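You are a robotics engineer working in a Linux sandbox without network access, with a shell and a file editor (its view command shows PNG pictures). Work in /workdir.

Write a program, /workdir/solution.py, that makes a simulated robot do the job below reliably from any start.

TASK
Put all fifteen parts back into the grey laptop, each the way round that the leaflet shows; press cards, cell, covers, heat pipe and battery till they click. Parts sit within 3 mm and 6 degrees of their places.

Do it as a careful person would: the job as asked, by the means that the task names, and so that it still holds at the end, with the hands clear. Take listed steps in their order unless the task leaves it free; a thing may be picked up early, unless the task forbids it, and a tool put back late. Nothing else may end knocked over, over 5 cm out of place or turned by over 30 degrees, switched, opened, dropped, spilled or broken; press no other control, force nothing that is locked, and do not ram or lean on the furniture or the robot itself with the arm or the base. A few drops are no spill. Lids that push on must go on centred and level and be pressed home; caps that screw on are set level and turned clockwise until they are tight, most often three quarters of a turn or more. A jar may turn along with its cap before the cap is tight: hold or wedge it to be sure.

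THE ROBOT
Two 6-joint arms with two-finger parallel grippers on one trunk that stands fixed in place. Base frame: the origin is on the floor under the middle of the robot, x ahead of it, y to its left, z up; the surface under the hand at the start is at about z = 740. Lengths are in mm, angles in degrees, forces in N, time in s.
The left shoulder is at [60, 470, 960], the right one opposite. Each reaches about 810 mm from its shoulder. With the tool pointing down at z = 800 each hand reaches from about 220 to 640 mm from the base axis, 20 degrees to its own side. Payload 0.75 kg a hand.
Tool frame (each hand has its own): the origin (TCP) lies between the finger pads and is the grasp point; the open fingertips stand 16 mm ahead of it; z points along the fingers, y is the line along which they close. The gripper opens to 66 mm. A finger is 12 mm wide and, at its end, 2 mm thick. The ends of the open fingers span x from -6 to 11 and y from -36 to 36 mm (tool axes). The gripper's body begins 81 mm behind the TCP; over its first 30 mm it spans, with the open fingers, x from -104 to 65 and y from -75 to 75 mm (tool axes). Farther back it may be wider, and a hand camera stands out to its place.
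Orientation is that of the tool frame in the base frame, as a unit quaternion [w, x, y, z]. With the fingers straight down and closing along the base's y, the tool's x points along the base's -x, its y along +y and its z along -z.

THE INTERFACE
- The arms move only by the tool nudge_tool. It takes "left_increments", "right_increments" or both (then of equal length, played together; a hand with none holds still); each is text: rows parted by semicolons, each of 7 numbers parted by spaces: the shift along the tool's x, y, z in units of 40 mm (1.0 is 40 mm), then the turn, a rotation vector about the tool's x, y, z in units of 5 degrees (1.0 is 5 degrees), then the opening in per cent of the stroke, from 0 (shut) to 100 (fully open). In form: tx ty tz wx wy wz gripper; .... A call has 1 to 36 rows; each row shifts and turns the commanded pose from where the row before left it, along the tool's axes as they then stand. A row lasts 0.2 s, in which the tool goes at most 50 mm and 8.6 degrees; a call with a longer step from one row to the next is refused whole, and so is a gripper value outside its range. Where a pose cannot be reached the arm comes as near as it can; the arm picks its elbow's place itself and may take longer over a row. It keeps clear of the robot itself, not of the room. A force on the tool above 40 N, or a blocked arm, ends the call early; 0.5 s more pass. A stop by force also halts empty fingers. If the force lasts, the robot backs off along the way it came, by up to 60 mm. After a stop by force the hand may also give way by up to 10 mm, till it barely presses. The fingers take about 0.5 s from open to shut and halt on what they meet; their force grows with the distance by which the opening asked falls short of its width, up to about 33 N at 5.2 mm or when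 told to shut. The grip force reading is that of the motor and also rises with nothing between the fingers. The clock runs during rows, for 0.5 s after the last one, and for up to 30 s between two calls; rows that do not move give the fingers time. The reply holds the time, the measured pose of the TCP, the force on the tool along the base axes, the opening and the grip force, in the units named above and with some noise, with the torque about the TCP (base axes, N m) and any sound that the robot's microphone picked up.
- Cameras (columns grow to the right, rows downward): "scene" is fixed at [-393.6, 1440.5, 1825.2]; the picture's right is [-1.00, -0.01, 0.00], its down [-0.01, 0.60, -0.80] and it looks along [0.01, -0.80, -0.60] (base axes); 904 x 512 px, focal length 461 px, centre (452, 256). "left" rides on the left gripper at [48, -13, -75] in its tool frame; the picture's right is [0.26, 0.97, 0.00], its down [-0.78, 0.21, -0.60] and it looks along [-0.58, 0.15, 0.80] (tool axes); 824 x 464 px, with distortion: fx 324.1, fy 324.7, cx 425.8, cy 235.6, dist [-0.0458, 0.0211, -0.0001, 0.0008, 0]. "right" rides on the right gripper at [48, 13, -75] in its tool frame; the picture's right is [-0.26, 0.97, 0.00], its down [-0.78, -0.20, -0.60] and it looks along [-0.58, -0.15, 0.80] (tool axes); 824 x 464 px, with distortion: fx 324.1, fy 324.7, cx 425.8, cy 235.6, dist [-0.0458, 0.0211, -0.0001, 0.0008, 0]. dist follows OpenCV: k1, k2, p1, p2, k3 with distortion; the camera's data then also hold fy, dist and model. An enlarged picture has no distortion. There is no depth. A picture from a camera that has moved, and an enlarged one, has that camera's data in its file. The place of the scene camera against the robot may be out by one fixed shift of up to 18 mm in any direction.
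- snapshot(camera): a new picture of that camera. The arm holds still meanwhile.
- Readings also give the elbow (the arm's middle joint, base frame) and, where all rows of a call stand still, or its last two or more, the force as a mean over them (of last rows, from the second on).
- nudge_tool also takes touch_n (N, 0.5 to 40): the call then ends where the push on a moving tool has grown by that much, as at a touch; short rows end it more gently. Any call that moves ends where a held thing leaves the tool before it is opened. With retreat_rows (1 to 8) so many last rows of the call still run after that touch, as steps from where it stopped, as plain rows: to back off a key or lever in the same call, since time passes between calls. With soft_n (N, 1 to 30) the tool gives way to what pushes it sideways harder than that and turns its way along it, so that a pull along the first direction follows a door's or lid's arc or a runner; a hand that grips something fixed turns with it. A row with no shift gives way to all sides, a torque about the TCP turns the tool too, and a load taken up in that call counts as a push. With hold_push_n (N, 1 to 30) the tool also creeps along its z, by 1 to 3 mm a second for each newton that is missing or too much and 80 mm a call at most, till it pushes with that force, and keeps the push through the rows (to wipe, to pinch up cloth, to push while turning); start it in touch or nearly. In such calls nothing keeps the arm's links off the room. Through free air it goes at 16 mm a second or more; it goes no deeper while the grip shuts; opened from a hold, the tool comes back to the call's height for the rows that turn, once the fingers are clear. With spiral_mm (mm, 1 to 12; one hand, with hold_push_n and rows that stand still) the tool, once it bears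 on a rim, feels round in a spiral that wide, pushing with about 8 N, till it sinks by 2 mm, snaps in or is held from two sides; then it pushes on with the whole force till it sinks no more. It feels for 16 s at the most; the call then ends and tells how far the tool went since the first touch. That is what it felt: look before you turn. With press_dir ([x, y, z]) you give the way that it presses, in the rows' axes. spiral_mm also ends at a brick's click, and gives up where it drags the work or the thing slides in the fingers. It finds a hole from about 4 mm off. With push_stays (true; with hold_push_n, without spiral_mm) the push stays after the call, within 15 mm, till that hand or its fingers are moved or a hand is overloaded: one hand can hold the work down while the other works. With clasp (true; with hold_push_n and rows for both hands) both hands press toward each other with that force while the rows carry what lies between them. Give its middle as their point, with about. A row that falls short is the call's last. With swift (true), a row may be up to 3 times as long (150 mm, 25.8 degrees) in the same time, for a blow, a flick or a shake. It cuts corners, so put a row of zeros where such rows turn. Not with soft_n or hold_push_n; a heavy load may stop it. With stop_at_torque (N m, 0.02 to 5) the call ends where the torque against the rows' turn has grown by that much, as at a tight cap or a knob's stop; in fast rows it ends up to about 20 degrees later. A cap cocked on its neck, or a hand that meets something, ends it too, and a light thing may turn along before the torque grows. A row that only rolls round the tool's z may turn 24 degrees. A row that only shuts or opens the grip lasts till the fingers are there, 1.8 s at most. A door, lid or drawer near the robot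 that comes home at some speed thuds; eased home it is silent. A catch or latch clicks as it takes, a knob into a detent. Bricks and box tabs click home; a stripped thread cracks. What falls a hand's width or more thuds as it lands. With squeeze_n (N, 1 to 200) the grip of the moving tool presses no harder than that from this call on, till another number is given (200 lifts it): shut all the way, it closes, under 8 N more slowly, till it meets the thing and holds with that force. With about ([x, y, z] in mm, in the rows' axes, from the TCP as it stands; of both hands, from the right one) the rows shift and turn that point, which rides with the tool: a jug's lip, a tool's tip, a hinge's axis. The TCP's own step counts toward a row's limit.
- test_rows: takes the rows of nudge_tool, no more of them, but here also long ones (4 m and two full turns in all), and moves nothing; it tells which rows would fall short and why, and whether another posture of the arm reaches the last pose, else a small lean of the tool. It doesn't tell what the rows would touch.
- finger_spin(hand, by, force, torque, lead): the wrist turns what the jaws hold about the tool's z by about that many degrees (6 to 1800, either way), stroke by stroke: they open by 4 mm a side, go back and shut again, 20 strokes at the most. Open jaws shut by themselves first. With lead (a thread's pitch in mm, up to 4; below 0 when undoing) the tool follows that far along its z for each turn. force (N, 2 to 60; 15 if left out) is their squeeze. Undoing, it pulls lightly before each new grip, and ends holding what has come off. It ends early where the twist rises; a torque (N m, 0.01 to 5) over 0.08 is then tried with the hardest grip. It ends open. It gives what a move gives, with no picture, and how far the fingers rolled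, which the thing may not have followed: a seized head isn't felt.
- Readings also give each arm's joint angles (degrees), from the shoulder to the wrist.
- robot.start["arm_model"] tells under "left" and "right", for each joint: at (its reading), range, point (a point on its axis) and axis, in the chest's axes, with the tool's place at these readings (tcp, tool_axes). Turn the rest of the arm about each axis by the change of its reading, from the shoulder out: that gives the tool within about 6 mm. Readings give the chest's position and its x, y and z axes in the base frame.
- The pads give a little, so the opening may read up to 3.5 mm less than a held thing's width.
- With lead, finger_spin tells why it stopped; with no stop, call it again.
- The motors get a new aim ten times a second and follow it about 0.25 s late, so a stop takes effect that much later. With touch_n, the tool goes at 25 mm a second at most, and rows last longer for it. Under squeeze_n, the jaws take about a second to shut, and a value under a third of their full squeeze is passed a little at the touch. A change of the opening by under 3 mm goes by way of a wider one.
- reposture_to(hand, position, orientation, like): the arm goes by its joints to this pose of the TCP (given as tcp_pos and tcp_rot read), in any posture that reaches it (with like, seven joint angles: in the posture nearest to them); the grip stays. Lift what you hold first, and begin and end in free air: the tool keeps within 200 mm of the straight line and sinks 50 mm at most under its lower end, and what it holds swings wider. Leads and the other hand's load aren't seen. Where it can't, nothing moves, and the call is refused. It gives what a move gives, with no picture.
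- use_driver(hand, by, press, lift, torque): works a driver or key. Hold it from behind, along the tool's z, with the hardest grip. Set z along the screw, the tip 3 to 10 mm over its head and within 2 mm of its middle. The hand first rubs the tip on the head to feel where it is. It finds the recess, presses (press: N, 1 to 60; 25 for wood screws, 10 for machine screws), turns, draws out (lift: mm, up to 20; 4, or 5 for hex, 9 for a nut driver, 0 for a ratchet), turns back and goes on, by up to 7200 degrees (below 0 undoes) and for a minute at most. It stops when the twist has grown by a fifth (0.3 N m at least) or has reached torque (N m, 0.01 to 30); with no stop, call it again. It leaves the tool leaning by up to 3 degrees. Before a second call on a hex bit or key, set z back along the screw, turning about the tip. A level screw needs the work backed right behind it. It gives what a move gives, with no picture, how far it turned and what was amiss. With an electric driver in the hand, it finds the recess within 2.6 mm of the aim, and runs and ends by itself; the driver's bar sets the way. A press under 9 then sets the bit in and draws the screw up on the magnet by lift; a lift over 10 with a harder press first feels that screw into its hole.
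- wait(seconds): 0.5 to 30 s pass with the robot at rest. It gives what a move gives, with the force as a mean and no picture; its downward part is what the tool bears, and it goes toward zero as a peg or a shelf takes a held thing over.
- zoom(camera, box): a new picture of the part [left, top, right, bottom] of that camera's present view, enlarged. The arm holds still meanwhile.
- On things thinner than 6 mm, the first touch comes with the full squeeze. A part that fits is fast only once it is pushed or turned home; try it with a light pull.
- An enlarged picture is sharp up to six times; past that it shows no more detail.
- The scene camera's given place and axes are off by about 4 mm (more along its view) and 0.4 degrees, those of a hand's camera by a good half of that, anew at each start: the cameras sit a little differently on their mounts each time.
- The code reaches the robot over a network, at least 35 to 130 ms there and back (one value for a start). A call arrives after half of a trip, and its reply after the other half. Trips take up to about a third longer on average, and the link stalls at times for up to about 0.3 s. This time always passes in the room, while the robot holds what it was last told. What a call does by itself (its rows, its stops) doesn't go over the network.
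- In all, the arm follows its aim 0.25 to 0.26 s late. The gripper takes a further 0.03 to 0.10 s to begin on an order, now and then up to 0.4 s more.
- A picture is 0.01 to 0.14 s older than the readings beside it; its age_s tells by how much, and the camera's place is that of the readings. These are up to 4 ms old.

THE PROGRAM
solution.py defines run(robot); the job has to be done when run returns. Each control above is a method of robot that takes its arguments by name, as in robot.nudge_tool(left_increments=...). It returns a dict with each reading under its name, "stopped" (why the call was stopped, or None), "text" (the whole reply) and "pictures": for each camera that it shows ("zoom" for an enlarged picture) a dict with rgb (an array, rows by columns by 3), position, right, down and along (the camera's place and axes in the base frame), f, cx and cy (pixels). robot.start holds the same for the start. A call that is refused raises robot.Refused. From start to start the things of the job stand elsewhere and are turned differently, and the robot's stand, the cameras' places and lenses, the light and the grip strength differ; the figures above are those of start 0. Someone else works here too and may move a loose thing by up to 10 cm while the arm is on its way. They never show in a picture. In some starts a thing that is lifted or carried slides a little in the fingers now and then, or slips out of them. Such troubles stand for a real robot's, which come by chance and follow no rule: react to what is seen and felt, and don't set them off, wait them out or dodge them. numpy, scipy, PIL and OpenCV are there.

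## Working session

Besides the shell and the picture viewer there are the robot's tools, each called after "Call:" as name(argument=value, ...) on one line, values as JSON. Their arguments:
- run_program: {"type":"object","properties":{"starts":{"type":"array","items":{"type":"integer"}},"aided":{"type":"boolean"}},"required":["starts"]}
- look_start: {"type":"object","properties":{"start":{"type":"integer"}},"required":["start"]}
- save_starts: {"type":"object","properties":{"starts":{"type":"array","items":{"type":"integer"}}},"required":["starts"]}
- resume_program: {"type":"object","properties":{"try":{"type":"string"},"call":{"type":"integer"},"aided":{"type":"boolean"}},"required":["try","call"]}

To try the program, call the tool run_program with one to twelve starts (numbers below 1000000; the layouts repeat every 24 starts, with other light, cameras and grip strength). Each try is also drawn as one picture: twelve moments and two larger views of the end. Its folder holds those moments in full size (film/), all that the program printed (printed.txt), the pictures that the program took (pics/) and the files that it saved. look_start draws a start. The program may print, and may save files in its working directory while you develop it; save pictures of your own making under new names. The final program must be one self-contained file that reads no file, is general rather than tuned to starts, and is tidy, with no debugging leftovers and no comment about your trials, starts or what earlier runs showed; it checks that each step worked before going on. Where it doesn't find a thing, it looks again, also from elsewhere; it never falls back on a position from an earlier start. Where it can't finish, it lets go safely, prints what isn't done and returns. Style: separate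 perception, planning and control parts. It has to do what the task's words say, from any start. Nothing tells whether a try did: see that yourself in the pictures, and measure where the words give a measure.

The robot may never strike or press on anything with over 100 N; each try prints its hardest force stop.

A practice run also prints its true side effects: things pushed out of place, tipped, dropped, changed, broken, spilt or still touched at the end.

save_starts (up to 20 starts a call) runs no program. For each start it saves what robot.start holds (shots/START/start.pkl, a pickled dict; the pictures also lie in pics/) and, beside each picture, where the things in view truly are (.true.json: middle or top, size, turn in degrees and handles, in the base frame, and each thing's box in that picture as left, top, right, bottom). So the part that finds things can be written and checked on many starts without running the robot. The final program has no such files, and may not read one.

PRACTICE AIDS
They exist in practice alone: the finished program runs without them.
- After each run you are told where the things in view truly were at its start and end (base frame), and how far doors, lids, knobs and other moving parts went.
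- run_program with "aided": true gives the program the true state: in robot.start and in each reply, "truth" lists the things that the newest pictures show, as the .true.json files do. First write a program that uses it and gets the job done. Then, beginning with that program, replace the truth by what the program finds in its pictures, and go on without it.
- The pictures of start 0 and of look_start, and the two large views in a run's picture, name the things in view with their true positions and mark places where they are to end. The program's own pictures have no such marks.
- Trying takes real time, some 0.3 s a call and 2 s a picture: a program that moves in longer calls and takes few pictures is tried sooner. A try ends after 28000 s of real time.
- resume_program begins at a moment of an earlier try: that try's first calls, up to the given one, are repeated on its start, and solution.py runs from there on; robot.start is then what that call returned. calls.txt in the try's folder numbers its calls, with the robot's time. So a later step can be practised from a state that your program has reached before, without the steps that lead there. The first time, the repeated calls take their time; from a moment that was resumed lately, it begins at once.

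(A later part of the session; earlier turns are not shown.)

```bash
cd /workdir && cat src/70_job.py
```

```text
# ---------------------------------------------------------------- the job

TIP = FINGERTIP.mean(0)
ATTEMPTS, LANDINGS = 9, 5
HOVER, SINK = 4.5, 1.5     # how far above its guides a part is lined up, and how far below its seat it is sent
PRESSES = (6, 12, 17)      # N
# Where the cameras look, in the laptop's frame: to calibrate (u, v, distance, swing of the hand), to see what lies on
# an arm's side (u, v, heading), and in a close search (u, v).
MARKS = ((0, -110, 380, 180), (50, -30, 260, 90), (50, -30, 260, -90), (0, -30, 300, -40))
SWEEPS = ((220, 170, 180), (250, 0, 80), (420, 0, 80))
SPOTS = [(u, v) for u in range(-490, 491, 140) for v in (-150, 20, 190)]


def weighing(height, tilt, yaw):
    """Weights for Arm.creep: what an error in height (per mm) and in tilt and yaw (per degree) counts for."""
    return np.diag([1, 1, height, tilt, tilt, yaw])


def beneath(bay):
    """The bays whose parts this one's covers."""
    upper = Part(bay.model, bay.seat)
    return [lower for lower in BAYS[:BAYS.index(bay)] if overlap(Part(lower.model, lower.seat), upper)]


def in_place(bay, lying, highest=2.2):
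    """Whether a part lies in its bay; where there is a catch, only its click tells that the part is down."""
    aside, high, turned, tilt = deviation(bay.model, bay.seat, lying)
    return aside < 2.4 and turned < 4.5 and (bay.clicks or (high < highest and tilt < 3))


class Job:
    def __init__(self, robot):
        self.link = Link(robot)
        self.arms = {side: Arm(self.link, side) for side in ('right', 'left')}
        self.scene, self.busy = None, self.arms['left']
        self.begun = set()    # the bays that were tried

    # ---- getting about

    def travel(self, arm, end, load=()):
        """Take an arm to a posture, clear of what is known; load: points on what it holds, in the tool's frame."""
        if self.scene is None:
            return arm.go(end)
        points = np.vstack([*finger_pieces(arm.opening, [FINGERTIP]), *load])
        arm.follow(route(arm.side, arm.joints, end, Relief(self.scene), points, 30.0 if load else 42.0))

    def travel_to(self, arm, tool, load=()):
        self.travel(arm, nearest_posture(arm.side, tool, inverse(arm.side, tool), TIP), load)

    def back_off(self, arm):
        """Lift the hand off whatever it is at."""
        for _ in range(3):
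            try:
                if apply(arm.tool, TIP)[2] < PEDESTAL + 35:
                    arm.reach(shift(z=30) @ arm.tool, TIP, 8, free=not arm.halted)
                return arm.regain()
            except Trouble as trouble:
                print(f'backing off: {trouble}')

    def park(self, arm):
        outward = -SENSE[arm.side]
        self.travel(arm, viewpoint(arm.side, arm.mount, [400, outward * 520, LAPTOP_LEVEL], 330, -outward * 75))

    def use(self, side):
        """The arm of that side, once the other one is out of its way."""
        if self.busy is not self.arms[side]:
            self.park(self.busy)
        self.busy = self.arms[side]
        return self.busy

    # ---- looking round

    def overlook(self, side, target, distance, heading):
        """A wide picture of a place, or None if that arm cannot get there."""
        for swerve in (0, 25, -25, 60, -60):
            q = viewpoint(side, self.arms[side].mount, target, distance, heading + swerve)
            if q is not None and (self.scene is None or Relief(self.scene).crowding(forward(side, q), STROKE) == 0):
                try:
                    self.travel(self.use(side), q)
                    return self.busy.look(WIDE_FRAME)
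                except Trouble as trouble:
                    print(f'looking round: {trouble}')
                    self.back_off(self.busy)
        return None

    def look_at(self, spot, distance):
        """A wide picture of a place by the handier arm, or None if neither can get there."""
        sides = sorted(self.arms, key=lambda side: norm(spot - SHOULDER[side]) - 150 * (side == self.busy.side))
        return next(filter(None, (self.overlook(side, spot, distance, SENSE[side] * 85) for side in sides)), None)

    def survey(self):
        """Find the laptop, calibrate both arms on it, and find the leaflet and the parts."""
        for y in (40, -90, 170):
            view = self.overlook('right', [500, y, LAPTOP_LEVEL], 450, 165)
            if view and (first := find_laptop(view, shift(520, y, LAPTOP_LEVEL) @ turn(z=-90))).support > 0.6:
                break
        else:
            raise Trouble('the laptop is not in sight')
        scene, marks, sweeps = Scene(first.pose), [view], []
        for side in self.arms:
            outward = -SENSE[side]
            for u, v, distance, swing in MARKS:
                target = apply(scene.level, [-outward * u, v, 0])
                marks.append(self.overlook(side, target, distance, bearing(side, target) + outward * swing))
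            for u, v, heading in SWEEPS:
                sweeps.append(self.overlook(side, apply(scene.level, [-outward * u, v, 0]), 450, -outward * heading))
        marks, sweeps, self.scene = [view for view in marks if view], [view for view in sweeps if view], scene
        self.calibrate(marks, sweeps)
        scene.first_place, scene.leaflet = scene.level, find_leaflet(marks + sweeps, scene.laptop)
        scene.discover(marks, [HEAT_PIPE])
        scene.discover(sweeps, scene.wanted())
        self.seek(scene.wanted(), self.busy.tool[:3, 3])
        scene.stands = [replace(part) for part in scene.loose if part.model.holds[0].height <= 0]

    def calibrate(self, marks, others):
        for arm in self.arms.values():
            calibrate_mount(arm, [view for view in marks + others if view.arm is arm])
        sightings = []
        for view in marks:
            view.locate()
            seen = find_laptop(view, self.scene.level, extent=(70, 70), swing=9)
            if seen.support > 0.6:
                sightings.append((view, inv(view.camera) @ seen.pose))
        self.scene.laptop, _ = calibrate_joints(list(self.arms.values()), sightings, self.scene.level)
        for view in marks + others:
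            view.locate()

    def seek(self, models, near):
        """Look from closer at one place after another, the nearest first, till no part of these kinds is missing."""
        scene, views = self.scene, []
        spots = [np.r_[near[:2], BOARD]] + [apply(scene.level, [u, v, -5]) for u, v in SPOTS]
        for spot in sorted(spots, key=lambda spot: norm(spot[:2] - near[:2])):
            if set(models) & set(scene.wanted()) and (view := self.look_at(spot, 320)):
                scene.discover([view], scene.wanted())
                views.append(view)
        scene.discover(views, [model for model in scene.wanted() if model in models], last_resort=True)

    def refind_laptop(self):
        """Look for the laptop from above, when it may have moved."""
        scene, side = self.scene, self.busy.side
        for u in (0, -90, 90):
            target = apply(scene.level, [u, -20, 0])
            if view := self.overlook(side, target, 380, bearing(side, target) - SENSE[side] * 90):
                seen = find_laptop(view, scene.level, scene.laptop_prisms(), (130, 130), 30, scene.covers())
                if seen.support > TRUSTED:
                    scene.laptop = seen.pose
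                    return

    def measure(self, arm, model, guess, doubt):
        """The pose of a part that lies below the hand."""
        return trusted(model, sight(arm.look(), model, guess, doubt))

    def check_hold(self, arm, model, held):
        """Measure the part in the hand and the laptop below it in one picture; returns how the part is held."""
        view = arm.look()
        found = trusted(model, sight_held(view, model, held))
        self.scene.track_laptop(view, [(model, found)])
        return inv(view.tool) @ found

    def inspect(self, view, part):
        """Measure a part that lies in the laptop; returns its pose in the laptop's frame."""
        scene = self.scene
        found = trusted(part.model, sight(view, part.model, scene.laptop @ inv(scene.level) @ part.pose, 2.5))
        scene.track_laptop(view, [(part.model, found)])
        part.pose = scene.settled(found)
        return inv(scene.laptop) @ found

    # ---- handling a part

    def approach(self, errand, side, part_tool, opening):
        """Bring the open hand over the part and see how it lies; None if it has moved so as to call for a new plan."""
        scene, arm, part = self.scene, self.use(side), errand.part
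        arm.opening = opening
        self.travel_to(arm, shift(z=40) @ errand.start @ part_tool)
        view = arm.look()
        part.model, lying = identify(view, part.model, errand.start)
        if scene.in_laptop(lying[:3, 3]):
            with contextlib.suppress(Trouble):
                scene.track_laptop(view, [(part.model, lying)])
        aside, _, turned, tilt = deviation(part.model, part.pose, scene.settled(lying))
        part.pose = scene.settled(lying)
        return lying if part.model is errand.model and aside < 14 and turned < 10 and tilt < 8 else None

    def grip(self, arm, model, lying, pick):
        """Come down round the part, take it and lift it; returns its pose in the tool's frame."""
        hold, part_tool = pick.grasp.hold, pick.part_tool
        above = shift(z=model.size[2] - hold.height + 5)
        arm.reach(above @ lying @ part_tool, TIP)
        lying = self.measure(arm, model, lying, 2.5)
        arm.creep(above @ lying @ part_tool, TIP, weighing(0.25, 0.4, 0.3), 1.5)
        arm.reach(shift(z=0.7) @ lying @ part_tool, TIP, 5)
        lying = self.measure(arm, model, lying, 1.5)
        arm.creep(lying @ part_tool, TIP, weighing(2, 0.4, 0.3), 2.0, 3)
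        if (sink := pose_error(arm.tool, lying @ part_tool, TIP)[2]) < -1.3:
            arm.rise(sink, free=False)
        miss = inv(arm.tool) @ lying @ part_tool
        held = shift(miss[0, 3], 0, miss[2, 3]) @ turn(y=rotvec(miss)[1]) @ inv(pick.grasp.part_tool())
        arm.set_opening(0, 4)
        if not arm.grips(hold):
            raise Trouble(f'the fingers missed the {model.name}')
        arm.reach(shift(z=22) @ arm.tool, TIP, 8)
        view = arm.look()
        seen = sight_held(view, model, held)
        return inv(view.tool) @ seen.pose if backing(model, seen) > TRUSTED else held

    def land(self, errand, arm, put, held):
        """Set the held part down, centring it a little above the guides or where the fingertips would touch."""
        scene, model, lever = self.scene, errand.model, math.radians(min(errand.model.radius, 80))
        entry = max(post.high for post in errand.bay.guides) - errand.bay.seat[2, 3] - 0.8 if put.final else 2

        def standoff():
            return errand.standoff(put.standing @ inv(held), arm.gap + 1)

        def hovering():
            tool = scene.laptop @ shift(z=max(entry, standoff())) @ put.standing @ inv(held)
            return raised(arm.side, nearest_posture(arm.side, tool, arm.joints, held[:3, 3]), HOVER)

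        def error():
            return inv(scene.laptop @ put.standing) @ arm.tool @ held

        arm.go(hovering(), 12)
        held = self.check_hold(arm, model, held)
        for attempt in range(LANDINGS):
            if attempt:
                arm.rise(entry + HOVER + SINK)
            weights = weighing(1, max(0.35 * lever, 0.11), lever)
            down = weights @ jacobian(arm.side, arm.joints, held[:3, 3])[:, 1]
            weights = (np.eye(6) - 0.8 * np.outer(down, down) / (down @ down)) @ weights
            arm.creep(forward(arm.side, hovering()), held[:3, 3], weights, 0.6, 8)
            arm.rise(max(standoff() - 2.5, 0) - error()[2, 3] - SINK, free=False)
            if self.link.latched:
                return
            held = self.check_hold(arm, model, held)
            if np.abs(error()[:2, 3]).max() + lever * deviation(model, np.eye(4), error())[2] < 1.6 + 0.3 * attempt:
                return

    def let_go(self, arm, width):
        arm.set_opening(width + 5)
        arm.reach(shift(z=25) @ arm.tool, TIP, 8)

    def carry(self, errand, arm, held, width):
        """Bring the held part over its bay or a stopover; returns which, if any, and how the part is held by then."""
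        model = errand.model
        for _ in range(3):
            puts = (errand.best_put(arm.side, shift(z=fall) @ inv(held), width) for fall in (0, 4))
            put = next((put for put in puts if put.cost < math.inf), None)
            if put is None:
                break
            above = shift(z=28) @ self.scene.laptop @ put.standing
            self.travel_to(arm, above @ inv(held), [apply(held, corners_of(model))])
            before, held = held, self.check_hold(arm, model, held)
            if norm(pose_error(before, held, np.zeros(3))) < 4:
                break
        return put, held

    def deliver(self, errand, arm, held, width, taken):
        """Set the held part down in its bay or at a stopover and return which; failing that, where it was taken."""
        for _ in range(3):
            try:
                put, held = self.carry(errand, arm, held, width)
                if put is None:
                    break
                self.link.latched = False
                self.land(errand, arm, put, held)
                self.let_go(arm, width)
                return put
            except Trouble as trouble:
                if not arm.holds(width):
                    raise
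                print(f'{errand.model.name}: {trouble}')
                self.back_off(arm)
        print(f'putting the {errand.model.name} back')
        self.travel_to(arm, shift(z=25) @ taken, [apply(held, corners_of(errand.model))])
        arm.reach(taken, TIP, 5, free=False)
        self.let_go(arm, width)
        return None

    def turn_over(self, arm, model, held):
        """Let a part that was taken face down topple face up on a bare spot, and find it again."""
        tool = best_spill(self.scene, arm.side, model, held)
        self.travel_to(arm, shift(z=20) @ tool, [apply(held, corners_of(model))])
        arm.reach(tool, TIP, 8)
        arm.set_opening(STROKE)
        arm.reach(shift(z=10) @ tool @ shift(z=-model.radius), TIP)
        self.seek([model.kind], apply(tool, TIP))

    def touch_down(self, arm, tool):
        """Set the shut fingertips on something, with the tool at this pose."""
        arm.opening = 0
        self.travel_to(arm, shift(z=25) @ tool)
        over = raised(arm.side, nearest_posture(arm.side, tool, arm.joints, TIP), 6)
        arm.go(over, 10)
        arm.creep(forward(arm.side, over), TIP, weighing(0.5, 0.1, 0.1), 1.5)
        arm.rise(tool[2, 3] - arm.tool[2, 3] - 2, free=False)

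    def press(self, errand, lying):
        """Press on a part in its bay, harder and harder till it clicks."""
        touch = best_touch(errand, self.busy)
        if touch.cost == math.inf:
            return
        arm = self.use(touch.side)
        try:
            self.touch_down(arm, self.scene.laptop @ lying @ touch.part_tool)
            for force in PRESSES:
                if not self.link.latched:
                    arm.lean(force, TIP)
            arm.lean(0, TIP, 0)
        except Trouble as trouble:
            print(f'pressing the {errand.model.name}: {trouble}')
        self.back_off(arm)
        arm.set_opening(STROKE)

    def drag(self, errand, touch):
        """Draw a part that is hard to grip where it lies a little way with the fingertips."""
        lying = self.approach(errand, touch.side, touch.part_tool, STROKE)
        if lying is not None:
            arm, part = self.busy, errand.part
            move = errand.way_home() if errand.near_home(20) else touch.move
            self.touch_down(arm, levelled(lying) @ touch.part_tool)
            arm.stroke(move[:3, 3], PRESSES[0], TIP)
            part.pose, part.inspected = move @ part.pose, False
            self.back_off(arm)

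    def draw_laptop_nearer(self):
        """Pinch the laptop's rim and draw it a little toward the robot if its far bays are hard to reach."""
        scene, rim = self.scene, LAPTOP.holds[0]
        for deeper in (0, 1.5, 3):
            haul = best_haul(scene)
            if haul is None:
                return
            try:
                arm = self.use(haul.side)
                arm.opening = jaws_for(rim) + 3
                for height in (40, 18):
                    self.travel_to(arm, shift(z=height) @ scene.laptop @ haul.part_tool)
                    scene.track_laptop(arm.look(), [])
                tool = shift(z=-deeper) @ scene.laptop @ haul.part_tool
                arm.creep(shift(z=18) @ tool, TIP, weighing(0.25, 0.4, 0.3), 1.5)
                arm.reach(tool, TIP, 5)
                arm.creep(tool, TIP, weighing(1, 0.3, 0.3), 2.0, 2)
                arm.set_opening(0, 4)
                if not arm.grips(rim):
                    raise Trouble('the fingers missed the rim')
                arm.haul(haul.move @ arm.tool, TIP)
            except Trouble as trouble:
                print(f'drawing the laptop nearer: {trouble}')
            self.free_hand(self.busy)
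            self.refind_laptop()

    # ---- one bay after another

    def seat(self, part, bay):
        """See how a part that was set down lies; in its bay it is pressed if need be and counted as seated."""
        scene, part.inspected = self.scene, True
        for presses_left in (2, 1, 0):
            lying = self.inspect(self.busy.look(), part)
            aside, _, turned, _ = deviation(part.model, bay.seat, lying)
            if self.link.latched or not (presses_left and bay.clicks and aside < 3 and turned < 6):
                break
            self.press(Errand(scene, part, bay), lying)
        if in_place(bay, lying) and (self.link.latched or not bay.clicks):
            scene.loose.remove(part)
            scene.seated[bay] = shift(*lying[:2, 3], bay.seat[2, 3]) @ turn(z=yaw_of(lying))

    def fetch(self, part, bay, tried, attempt):
        """Move a part one stage toward its bay, and seat it if it gets there."""
        scene, errand = self.scene, Errand(self.scene, part, bay)
        if not part.inspected and errand.near_home(5) and (touch := best_touch(errand, self.busy)).cost < math.inf:
            if self.approach(errand, touch.side, touch.part_tool, STROKE) is not None:
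                self.seat(part, bay)
            return
        pick = errand.best_pick(tried)
        if errand.badly_placed(pick, 14 + 3 * attempt) and (touch := best_drag(errand, self.busy, pick.cost)):
            return self.drag(errand, touch)
        if pick.side is None:
            raise Trouble(f'the {part.model.name} or its bay is out of reach')
        lying = self.approach(errand, pick.side, pick.part_tool, errand.widest_jaws(pick))
        if lying is None or Errand(scene, part, bay).crowding(pick) > errand.crowding(pick) + 5:
            return
        tried.append(pick)
        held = self.grip(self.busy, part.model, lying, pick)
        scene.loose.remove(part)
        if part.model.upright:
            return self.turn_over(self.busy, part.model, held)
        put = self.deliver(errand, self.busy, held, pick.grasp.hold.width, lying @ pick.part_tool)
        scene.loose.append(part)
        if put is None:
            part.pose = part.pose @ pick.part_tool @ inv(pick.grasp.part_tool())
            return self.refind_laptop()
        part.pose = scene.level @ put.lying
        self.seat(part, bay)

    def refit(self, bay):
        """Try to fill a bay."""
        scene, tried, near = self.scene, [], self.scene.laptop[:3, 3]
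        self.link.latched, scene.doubted = False, []
        self.begun.add(bay)
        for attempt in range(ATTEMPTS):
            if bay in scene.seated:
                return
            self.seek([bay.model], near)
            parts = [part for part in scene.loose if part.model.kind is bay.model]
            if not parts:
                return print(f'no {bay.model.name} is in sight')
            part = max(parts, key=lambda part: 1e3 * scene.in_laptop(part.pose[:3, 3])
                       + np.sign(bay.seat[0, 3]) * apply(inv(scene.laptop), part.pose[:3, 3])[0])
            try:
                self.fetch(part, bay, tried, attempt)
            except Trouble as trouble:
                print(f'{bay.model.name}: {trouble}')
                near = part.pose[:3, 3] if part in scene.loose else apply(self.busy.tool, TIP)
                scene.doubted += [other for other in scene.loose if other is part]
                scene.loose = [other for other in scene.loose if other is not part]
                self.free_hand(self.busy)

    def free_hand(self, arm):
        if arm.opening == 0:
            with contextlib.suppress(Trouble):
                arm.set_opening(arm.gap + 8)
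        self.back_off(arm)
        arm.opening = STROKE

    def recheck(self, bay):
        """Look once more at a seated part that is neither latched nor covered, and put it right if it has shifted."""
        scene = self.scene
        if bay not in scene.seated or bay.clicks or any(bay in beneath(upper) for upper in self.begun):
            return
        part = Part(bay.model, scene.level @ scene.seated[bay])
        view = self.look_at(part.pose[:3, 3], 200)
        with contextlib.suppress(Trouble):
            if view is None or in_place(bay, self.inspect(view, part), 3.3):
                return
        print(f'the {bay.model.name} seems to have shifted')
        del scene.seated[bay]
        scene.loose.append(part)
        self.refit(bay)

    def refit_all(self):
        """Fill the bays in their order, none before those beneath it; what is left gets a second turn."""
        for bay in BAYS * 2:
            for other in beneath(bay) + [bay]:
                self.recheck(other)
            if all(lower in self.scene.seated for lower in beneath(bay)):
                self.refit(bay)


def run(robot):
    job = Job(robot)
    try:
        job.survey()
        job.draw_laptop_nearer()
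        job.refit_all()
    except Trouble as trouble:
        print(f'giving up: {trouble}')
    try:
        job.free_hand(job.busy)
        job.park(job.busy)
    except Trouble as trouble:
        print(f'withdrawing: {trouble}')
    left = [bay.model.name for bay in BAYS if job.scene is None or bay not in job.scene.seated]
    print('not fitted: ' + ', '.join(left) if left else 'all fifteen parts are fitted')
```

```bash
cd /workdir && cat src/30_vision.py
```

```text
# ---------------------------------------------------------------- perception: pictures and edges

FAINT = 7.0         # the step in brightness from which an edge counts
BLEACHED = 238.0    # the brightness from which a picture shows little more than white
# Where a fit starts from, as shares of its reach.
SCATTERED = np.vstack([np.zeros(6), 2 * qmc.Halton(6, seed=0).random(47) - 1]) * [1, 1, 0.5, 0.4, 0.4, 0.6]


def camera_pose(picture):
    axes = np.array([picture['right'], picture['down'], picture['along']]).T
    return pose(picture['position'], Rotation.from_matrix(axes).as_matrix())


def lens_matrix(picture):
    f = picture['f']
    return np.array([[f, 0, picture['cx'] - 0.5], [0, picture.get('fy', f), picture['cy'] - 0.5], [0, 0, 1]])


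def project(lens, camera_thing, points):
    rays = apply(camera_thing, points) @ lens.T
    return rays[..., :2] / np.maximum(rays[..., 2:], 2.0)


def sample(image, pixels, mode=cv2.INTER_LINEAR, beyond=0):
    return cv2.remap(image, np.ascontiguousarray(pixels, np.float32), None, mode, borderValue=beyond)


def paint(image, pixels, value):
    cv2.fillConvexPoly(image, cv2.convexHull((np.clip(pixels, -8000, 8000) * 16).astype(np.int32)), value, shift=4)


class View:
    """An undistorted picture from a hand's camera, with the state of the arm that took it."""

    def __init__(self, picture, arm, joints, gap):
        self.image, self.lens = np.asarray(picture['rgb'], np.float32), lens_matrix(picture)
        self.arm, self.joints, self.gap = arm, joints, gap
        self.locate()

    def locate(self):
        """Work out the camera's pose and what the fingers hide from the arm's present calibration."""
        self.tool = forward(self.arm.side, self.joints + self.arm.offsets)
        self.camera = self.tool @ self.arm.mount
        hidden = np.zeros(self.image.shape[:2], np.uint8)
        for piece in finger_pieces(self.gap):
            paint(hidden, project(self.lens, inv(self.arm.mount), piece), 1)
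        self.hidden = cv2.dilate(hidden, np.ones((7, 7)))

    def pixels(self, world_thing, points):
        return project(self.lens, inv(self.camera) @ world_thing, points)

    def labels(self, prisms, world_thing, covers=()):
        """Per pixel, the number of the prism seen there: -1 for none, -2 where something is in the way."""
        labels = np.full(self.hidden.shape, -1, np.int16)
        for k in np.argsort([prism.high for prism in prisms], kind='stable'):
            paint(labels, self.pixels(world_thing, prisms[k].corners()), int(k))
        for model, world_cover in covers:
            for prism in model.prisms:
                paint(labels, self.pixels(world_cover, prism.corners()), -2)
        labels[self.hidden > 0] = -2
        return labels


@dataclass
class Edges:
    """Points on the edges that a thing should show in a picture."""
    points: np.ndarray
    pixels: np.ndarray
    normals: np.ndarray
    contrasts: np.ndarray   # expected colour step from outside to inside; zero where it is unknown
    insides: np.ndarray     # the colour that the picture shows inside
    lines: np.ndarray       # whether it is a thin line rather than a step
    lengths: np.ndarray


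def expected_edges(view, prisms, world_thing, covers=()):
    labels = view.labels(prisms, world_thing, covers)
    eye = (inv(world_thing) @ view.camera)[:3, 3]
    spacing = 3 * abs(eye[2]) / view.lens[0, 0]
    colours = np.array([prism.colour for prism in prisms], float)
    rows = []
    for k, prism in enumerate(prisms):
        if prism.border is None:
            continue
        sides = np.roll(prism.outline, -1, 0) - prism.outline
        lengths = np.linalg.norm(sides, axis=1)
        counts = np.maximum(1, lengths // spacing).astype(int)
        side = np.repeat(np.arange(len(sides)), counts)
        share = (np.arange(len(side)) - (np.cumsum(counts) - counts)[side] + 0.5) / counts[side]
        start, along = prism.outline[side], sides[side] / lengths[side, None]
        flank = ((eye[:2] - start) * along[:, ::-1] * [1, -1]).sum(1) > 0
        height = np.where(flank & (colours[k].mean() < 135), prism.low, prism.high)
        rows.append(np.c_[start + share[:, None] * sides[side], height, along, np.zeros(len(side)),
                          np.full(len(side), k), (lengths / counts)[side], flank & (height > prism.low + 0.5)])
    rows = np.vstack(rows)
    points, owner, rim = rows[:, :3], rows[:, 6].astype(int), rows[:, 8] > 0
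    pixels = view.pixels(world_thing, points)
    along = view.pixels(world_thing, points + 0.1 * rows[:, 3:6]) - pixels
    normals = along[:, ::-1] * [-1, 1] / np.linalg.norm(along, axis=1, keepdims=True).clip(1e-9)
    across = pixels[:, None] + np.array([-1.5, 2, 5])[:, None] * normals[:, None]
    inner, outer, far = sample(labels, across, cv2.INTER_NEAREST, -2).T
    lines = np.array([prism.border == 'line' for prism in prisms])[owner]
    beside = np.where((rim & (outer == owner))[:, None], 0.6 * colours[owner], colours[outer.clip(0)])
    contrasts = np.where(lines[:, None], 100, np.where((outer >= 0)[:, None], colours[owner] - beside, 0))
    bleached = (sample(view.image, across[:, :2]).mean(2).min(1) > BLEACHED) & (np.abs(contrasts).max(1) < 60)
    distinct = (outer == -1) | ((np.abs(contrasts).max(1) > 12) & ~bleached)
    shown = (inner == owner) & (outer != -2) & (far != -2) & distinct
    for k in np.unique(owner[shown & (outer == -1)]):
        seen = view.image[::3, ::3][labels[::3, ::3] == k]
        if len(seen) and likeness(seen := np.median(seen, axis=0), colours[k]) > 0.005:
            colours[k] = seen
    return Edges(*(values[shown] for values in (points, pixels, normals, contrasts, colours[owner], lines, rows[:, 7])))


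def likeness(colours, others):
    """From 1 for equal colours down to 0; a change of hue counts for more than light and shade."""
    ratios = np.log((colours + 25) / (others + 25))
    shade = ratios.mean(-1, keepdims=True)
    return 1 / (1 + (shade[..., 0] / 0.5) ** 2 + ((ratios - shade) ** 2).sum(-1) / 0.14 ** 2) ** 2


def measure_edges(image, edges, reach):
    """The likeliest places of each edge within reach: how many pixels farther out, and how likely (0 to 1)."""
    steps = np.arange(-math.ceil(reach) - 3, math.ceil(reach) + 3.1, 0.5)
    line = edges.pixels[:, None] + steps[None, :, None] * edges.normals[:, None]
    aside = (edges.normals[:, ::-1] * [1, -1])[:, None]
    profile = sum(sample(image, line + s * aside) for s in (-1.5, -0.5, 0.5, 1.5)) / 4
    deep, inner, centre, outer, beyond = (profile[:, 5 + k:len(steps) - 5 + k] for k in (-5, -2, 0, 2, 5))
    slopes = np.where(edges.lines[:, None, None], centre - np.maximum(deep, beyond), inner - outer)
    sizes = np.linalg.norm(edges.contrasts, axis=1, keepdims=True)
    strength = np.where(sizes > 0, np.einsum('nsc,nc->ns', slopes, edges.contrasts / sizes.clip(1e-6)),
                        np.linalg.norm(slopes, axis=2))
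    before, middle, after = strength[:, :-2], strength[:, 1:-1], strength[:, 2:]
    peaks = (middle * ((middle >= before) & (middle > after))).clip(0)
    peaks *= np.where(sizes > 0, 1, likeness(deep[:, 1:-1], edges.insides[:, None]))
    row, best = np.arange(len(peaks))[:, None], np.argsort(-peaks)[:, :4]
    a, b, c, peaks = before[row, best], middle[row, best], after[row, best], peaks[row, best]
    offsets = steps[best + 6] + 0.25 * np.clip((a - c) / np.minimum(a - 2 * b + c, -1e-6), -1, 1)
    return offsets, np.clip(peaks / FAINT - 0.5, 0, 1) * np.sqrt(peaks / peaks[:, :1].clip(1e-6))


def align(image, lens, camera_thing, edges, reach, camera_guess, spread, starts=1):
    """The pose that best puts the edges on those in the image, held to the guess by its spread (mm, degrees).

    Also returns the share of the edges that the image bears out.
    """
    rays = apply(camera_thing, edges.points)
    slant = (edges.normals * (lens[:2, 2] - edges.pixels)).sum(1)
    pull = np.c_[edges.normals * lens[0, 0], slant] / rays[:, 2:] @ camera_thing[:3, :3]
    slopes = np.c_[pull, np.radians(np.cross(edges.points, pull))]
    scale = lens[0, 0] / rays[:, 2]
    offsets, weights = measure_edges(image, edges, max(3.0, reach * np.median(scale)))
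    back = inv(camera_thing) @ camera_guess
    home = np.r_[back[:3, 3], rotvec(back)]
    steps = SCATTERED[:starts] * np.minimum(2.5 * spread, 0.85 * reach / np.abs(slopes / scale[:, None]).max(0))
    for width in np.r_[np.geomspace(max(reach / 4, 0.4), 0.4, 5), 0.4]:
        tolerance = np.maximum(width * scale, 1.0)
        misses = offsets - (steps @ slopes.T)[..., None]
        shares = weights / (1 + np.square(np.square(misses / tolerance[:, None])))
        choice = shares.argmax(2)[..., None]
        share, target = (np.take_along_axis(values, choice, 2)[..., 0] for values in (shares, offsets[None]))
        weighted = slopes.T * (share * edges.lengths / 8 / (tolerance / 2.5) ** 2)[:, None]
        steps = np.linalg.solve(weighted @ slopes + np.diag(spread ** -2),
                                weighted @ target[..., None] + (home / spread ** 2)[:, None])[..., 0]
    supports = share @ edges.lengths / edges.lengths.sum()
    best = np.argmax(supports - 0.004 * (((steps - home) / spread) ** 2).sum(1))
    return camera_thing @ shift(*steps[best, :3]) @ turn(*steps[best, 3:]), supports[best]


@dataclass
class Sighting:
    pose: np.ndarray
    support: float = 0.0    # the share of the expected edges that the picture shows
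    length: float = 0.0     # the length of the expected edges


def fit(view, prisms, guess, spread, reach, covers=()):
    """Refine a thing's pose by its edges, which lie within reach (mm) of where the guess puts them."""
    camera_thing = camera_guess = inv(view.camera) @ guess
    for within, starts in ((reach, len(SCATTERED)), (max(reach / 2, 1.5), 12), (1.5, 1)):
        edges = expected_edges(view, prisms, view.camera @ camera_thing, covers)
        if len(edges.points) < 12:
            return Sighting(guess)
        camera_thing, support = align(view.image, view.lens, camera_thing, edges, within, camera_guess,
                                      np.array(spread, float), starts)
    return Sighting(view.camera @ camera_thing, support, edges.lengths.sum())


def colour_error(view, prisms, world_thing):
    """How far the colours seen on a thing are from its model's (0 is a match); only deep shade counts against it."""
    labels = view.labels(prisms, world_thing)
    gains, squares, weights = np.geomspace(0.4, 1.6, 37), [], []
    for colour in {prism.colour for prism in prisms if np.ptp(prism.outline, axis=0).max() > 3}:
        seen = view.image[np.isin(labels, [k for k, prism in enumerate(prisms) if prism.colour == colour])]
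        if len(seen) > 5:
            expected = np.minimum(np.outer(gains, np.add(colour, 25)), 250 + 25)
            squares.append((np.log((np.median(seen, axis=0) + 25) / expected) ** 2).mean(1))
            weights.append(len(seen) ** 0.5)
    if not weights:
        return 1.0
    return float(np.min(np.average(squares, axis=0, weights=weights) ** 0.5 + 0.2 * np.log(0.7 / gains).clip(0)))


def markings(view, face, world_thing):
    """How strongly print, holes and chips stand out in the middle of a prism's top; nan if it is hardly in view."""
    corner, cell, patch = face.outline.min(0), 0.4, np.ones((7, 7))
    xs, ys = (np.arange(low, high, cell) for low, high in zip(corner, face.outline.max(0)))
    pixels = view.pixels(world_thing, np.dstack([*np.meshgrid(xs, ys), np.full((len(ys), len(xs)), face.high)]))
    shades = cv2.GaussianBlur(np.log(sample(view.image, pixels).mean(2) + 25), (0, 0), 0.8)
    marks = np.maximum(cv2.morphologyEx(shades, cv2.MORPH_BLACKHAT, patch),
                       cv2.morphologyEx(shades, cv2.MORPH_GRADIENT, patch) / 5)
    middle = np.zeros(shades.shape, np.uint8)
    paint(middle, (0.7 * face.outline - corner) / cell, 1)
    middle &= cv2.erode(sample(1 - view.hidden, pixels, cv2.INTER_NEAREST), np.ones((9, 9)))
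    return np.percentile(marks[middle > 0], 97) if middle.sum() > 300 else math.nan


# ---------------------------------------------------------------- perception: search

def edge_directions(image, blur, floor):
    """Per pixel, the edge's direction at twice its angle, as a complex number no longer than 1."""
    logs = np.log(image + 25)
    slopes = cv2.Sobel(logs, cv2.CV_32F, 1, 0, scale=1 / 8) + 1j * cv2.Sobel(logs, cv2.CV_32F, 0, 1, scale=1 / 8)
    doubled = (slopes ** 2).sum(2)
    sums = cv2.GaussianBlur(np.dstack([doubled.real, doubled.imag, (np.abs(slopes) ** 2).sum(2)]), (0, 0), blur)
    return (sums[..., 0] + 1j * sums[..., 1]) / (sums[..., 2] + floor ** 2)


@functools.cache
def outline_of(model):
    """Points on a model's edges as seen from above, with their doubled directions, both as complex numbers."""
    cell = max(0.4, model.radius / 150)
    half = int(model.radius * 1.1 / cell) + 5
    image = np.full((2 * half + 1, 2 * half + 1, 3), 0 if model.prisms[0].colour[0] > 100 else 255, np.float32)
    for prism in sorted(model.prisms, key=lambda prism: prism.high):
        if np.ptp(prism.outline, axis=0).max() > 3:
            paint(image, prism.outline / cell + half, prism.colour)
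    directions = edge_directions(image, 0.7, 0.03)
    rows, columns = np.nonzero(np.abs(directions) > 0.7)
    return ((columns - half) + 1j * (rows - half)) * cell, directions[rows, columns] / len(rows)


def candidates(view, model, plane, extent, swing, count):
    """Likely poses of a model that lies on a plane, within extent of its origin and swing of its turn."""
    cell = float(np.clip(max(model.radius / 30, max(extent) / 250), 0.9, 3.0))
    halves = [int((size + model.radius) / cell) + 3 for size in extent]
    fine = 2 if cell < 2 else 3
    xs, ys = [(np.arange(2 * half * fine) - (fine - 1) / 2) * cell / fine - half * cell for half in halves]
    top = max(prism.high for prism in model.prisms) - 1
    pixels = view.pixels(plane, np.dstack([*np.meshgrid(xs, ys), np.full((len(ys), len(xs)), top)]))
    shown = cv2.erode(sample(1 - view.hidden, pixels, cv2.INTER_NEAREST), np.ones((2 * fine + 1, 2 * fine + 1)))
    field = (edge_directions(sample(view.image, pixels), 0.8 * fine, 0.035 / fine) * shown)[::fine, ::fine]
    shape = [scipy.fft.next_fast_len(n) for n in field.shape]
    spectrum = scipy.fft.fft2(field.astype(np.complex64), shape)
    points, directions = outline_of(model)
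    step, margin = np.degrees(2.2 * cell / model.radius), int(model.radius / cell)
    swing = min(swing, model.period / 2)
    peaks = []
    for angle in np.linspace(-swing, swing, 1 + 2 * math.ceil(swing / step)):
        spin = np.exp(1j * np.radians(angle))
        template, turned = np.zeros(shape, np.complex64), points * spin / cell
        np.add.at(template, tuple(np.round([turned.imag, turned.real]).astype(int)), directions * spin ** 2)
        scores = scipy.fft.ifft2(spectrum * scipy.fft.fft2(template).conj()).real
        scores = scores[margin:field.shape[0] - margin, margin:field.shape[1] - margin]
        for _ in range(3):
            row, column = np.unravel_index(scores.argmax(), scores.shape)
            peaks.append((scores[row, column], xs[(column + margin) * fine], ys[(row + margin) * fine], angle))
            scores[max(row - 8, 0):row + 9, max(column - 8, 0):column + 9] = -1
    chosen = []
    for score, x, y, angle in sorted(peaks, reverse=True):
        known = any(math.hypot(x - a, y - b) < 6 * cell and abs(wrap(angle - c, model.period or 1)) < 20
                    for a, b, c in chosen)
        if len(chosen) < count and score > 0.1 and not known:
            chosen.append((x, y, angle))
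    return [plane @ shift(x, y) @ turn(z=angle) for x, y, angle in chosen]
```

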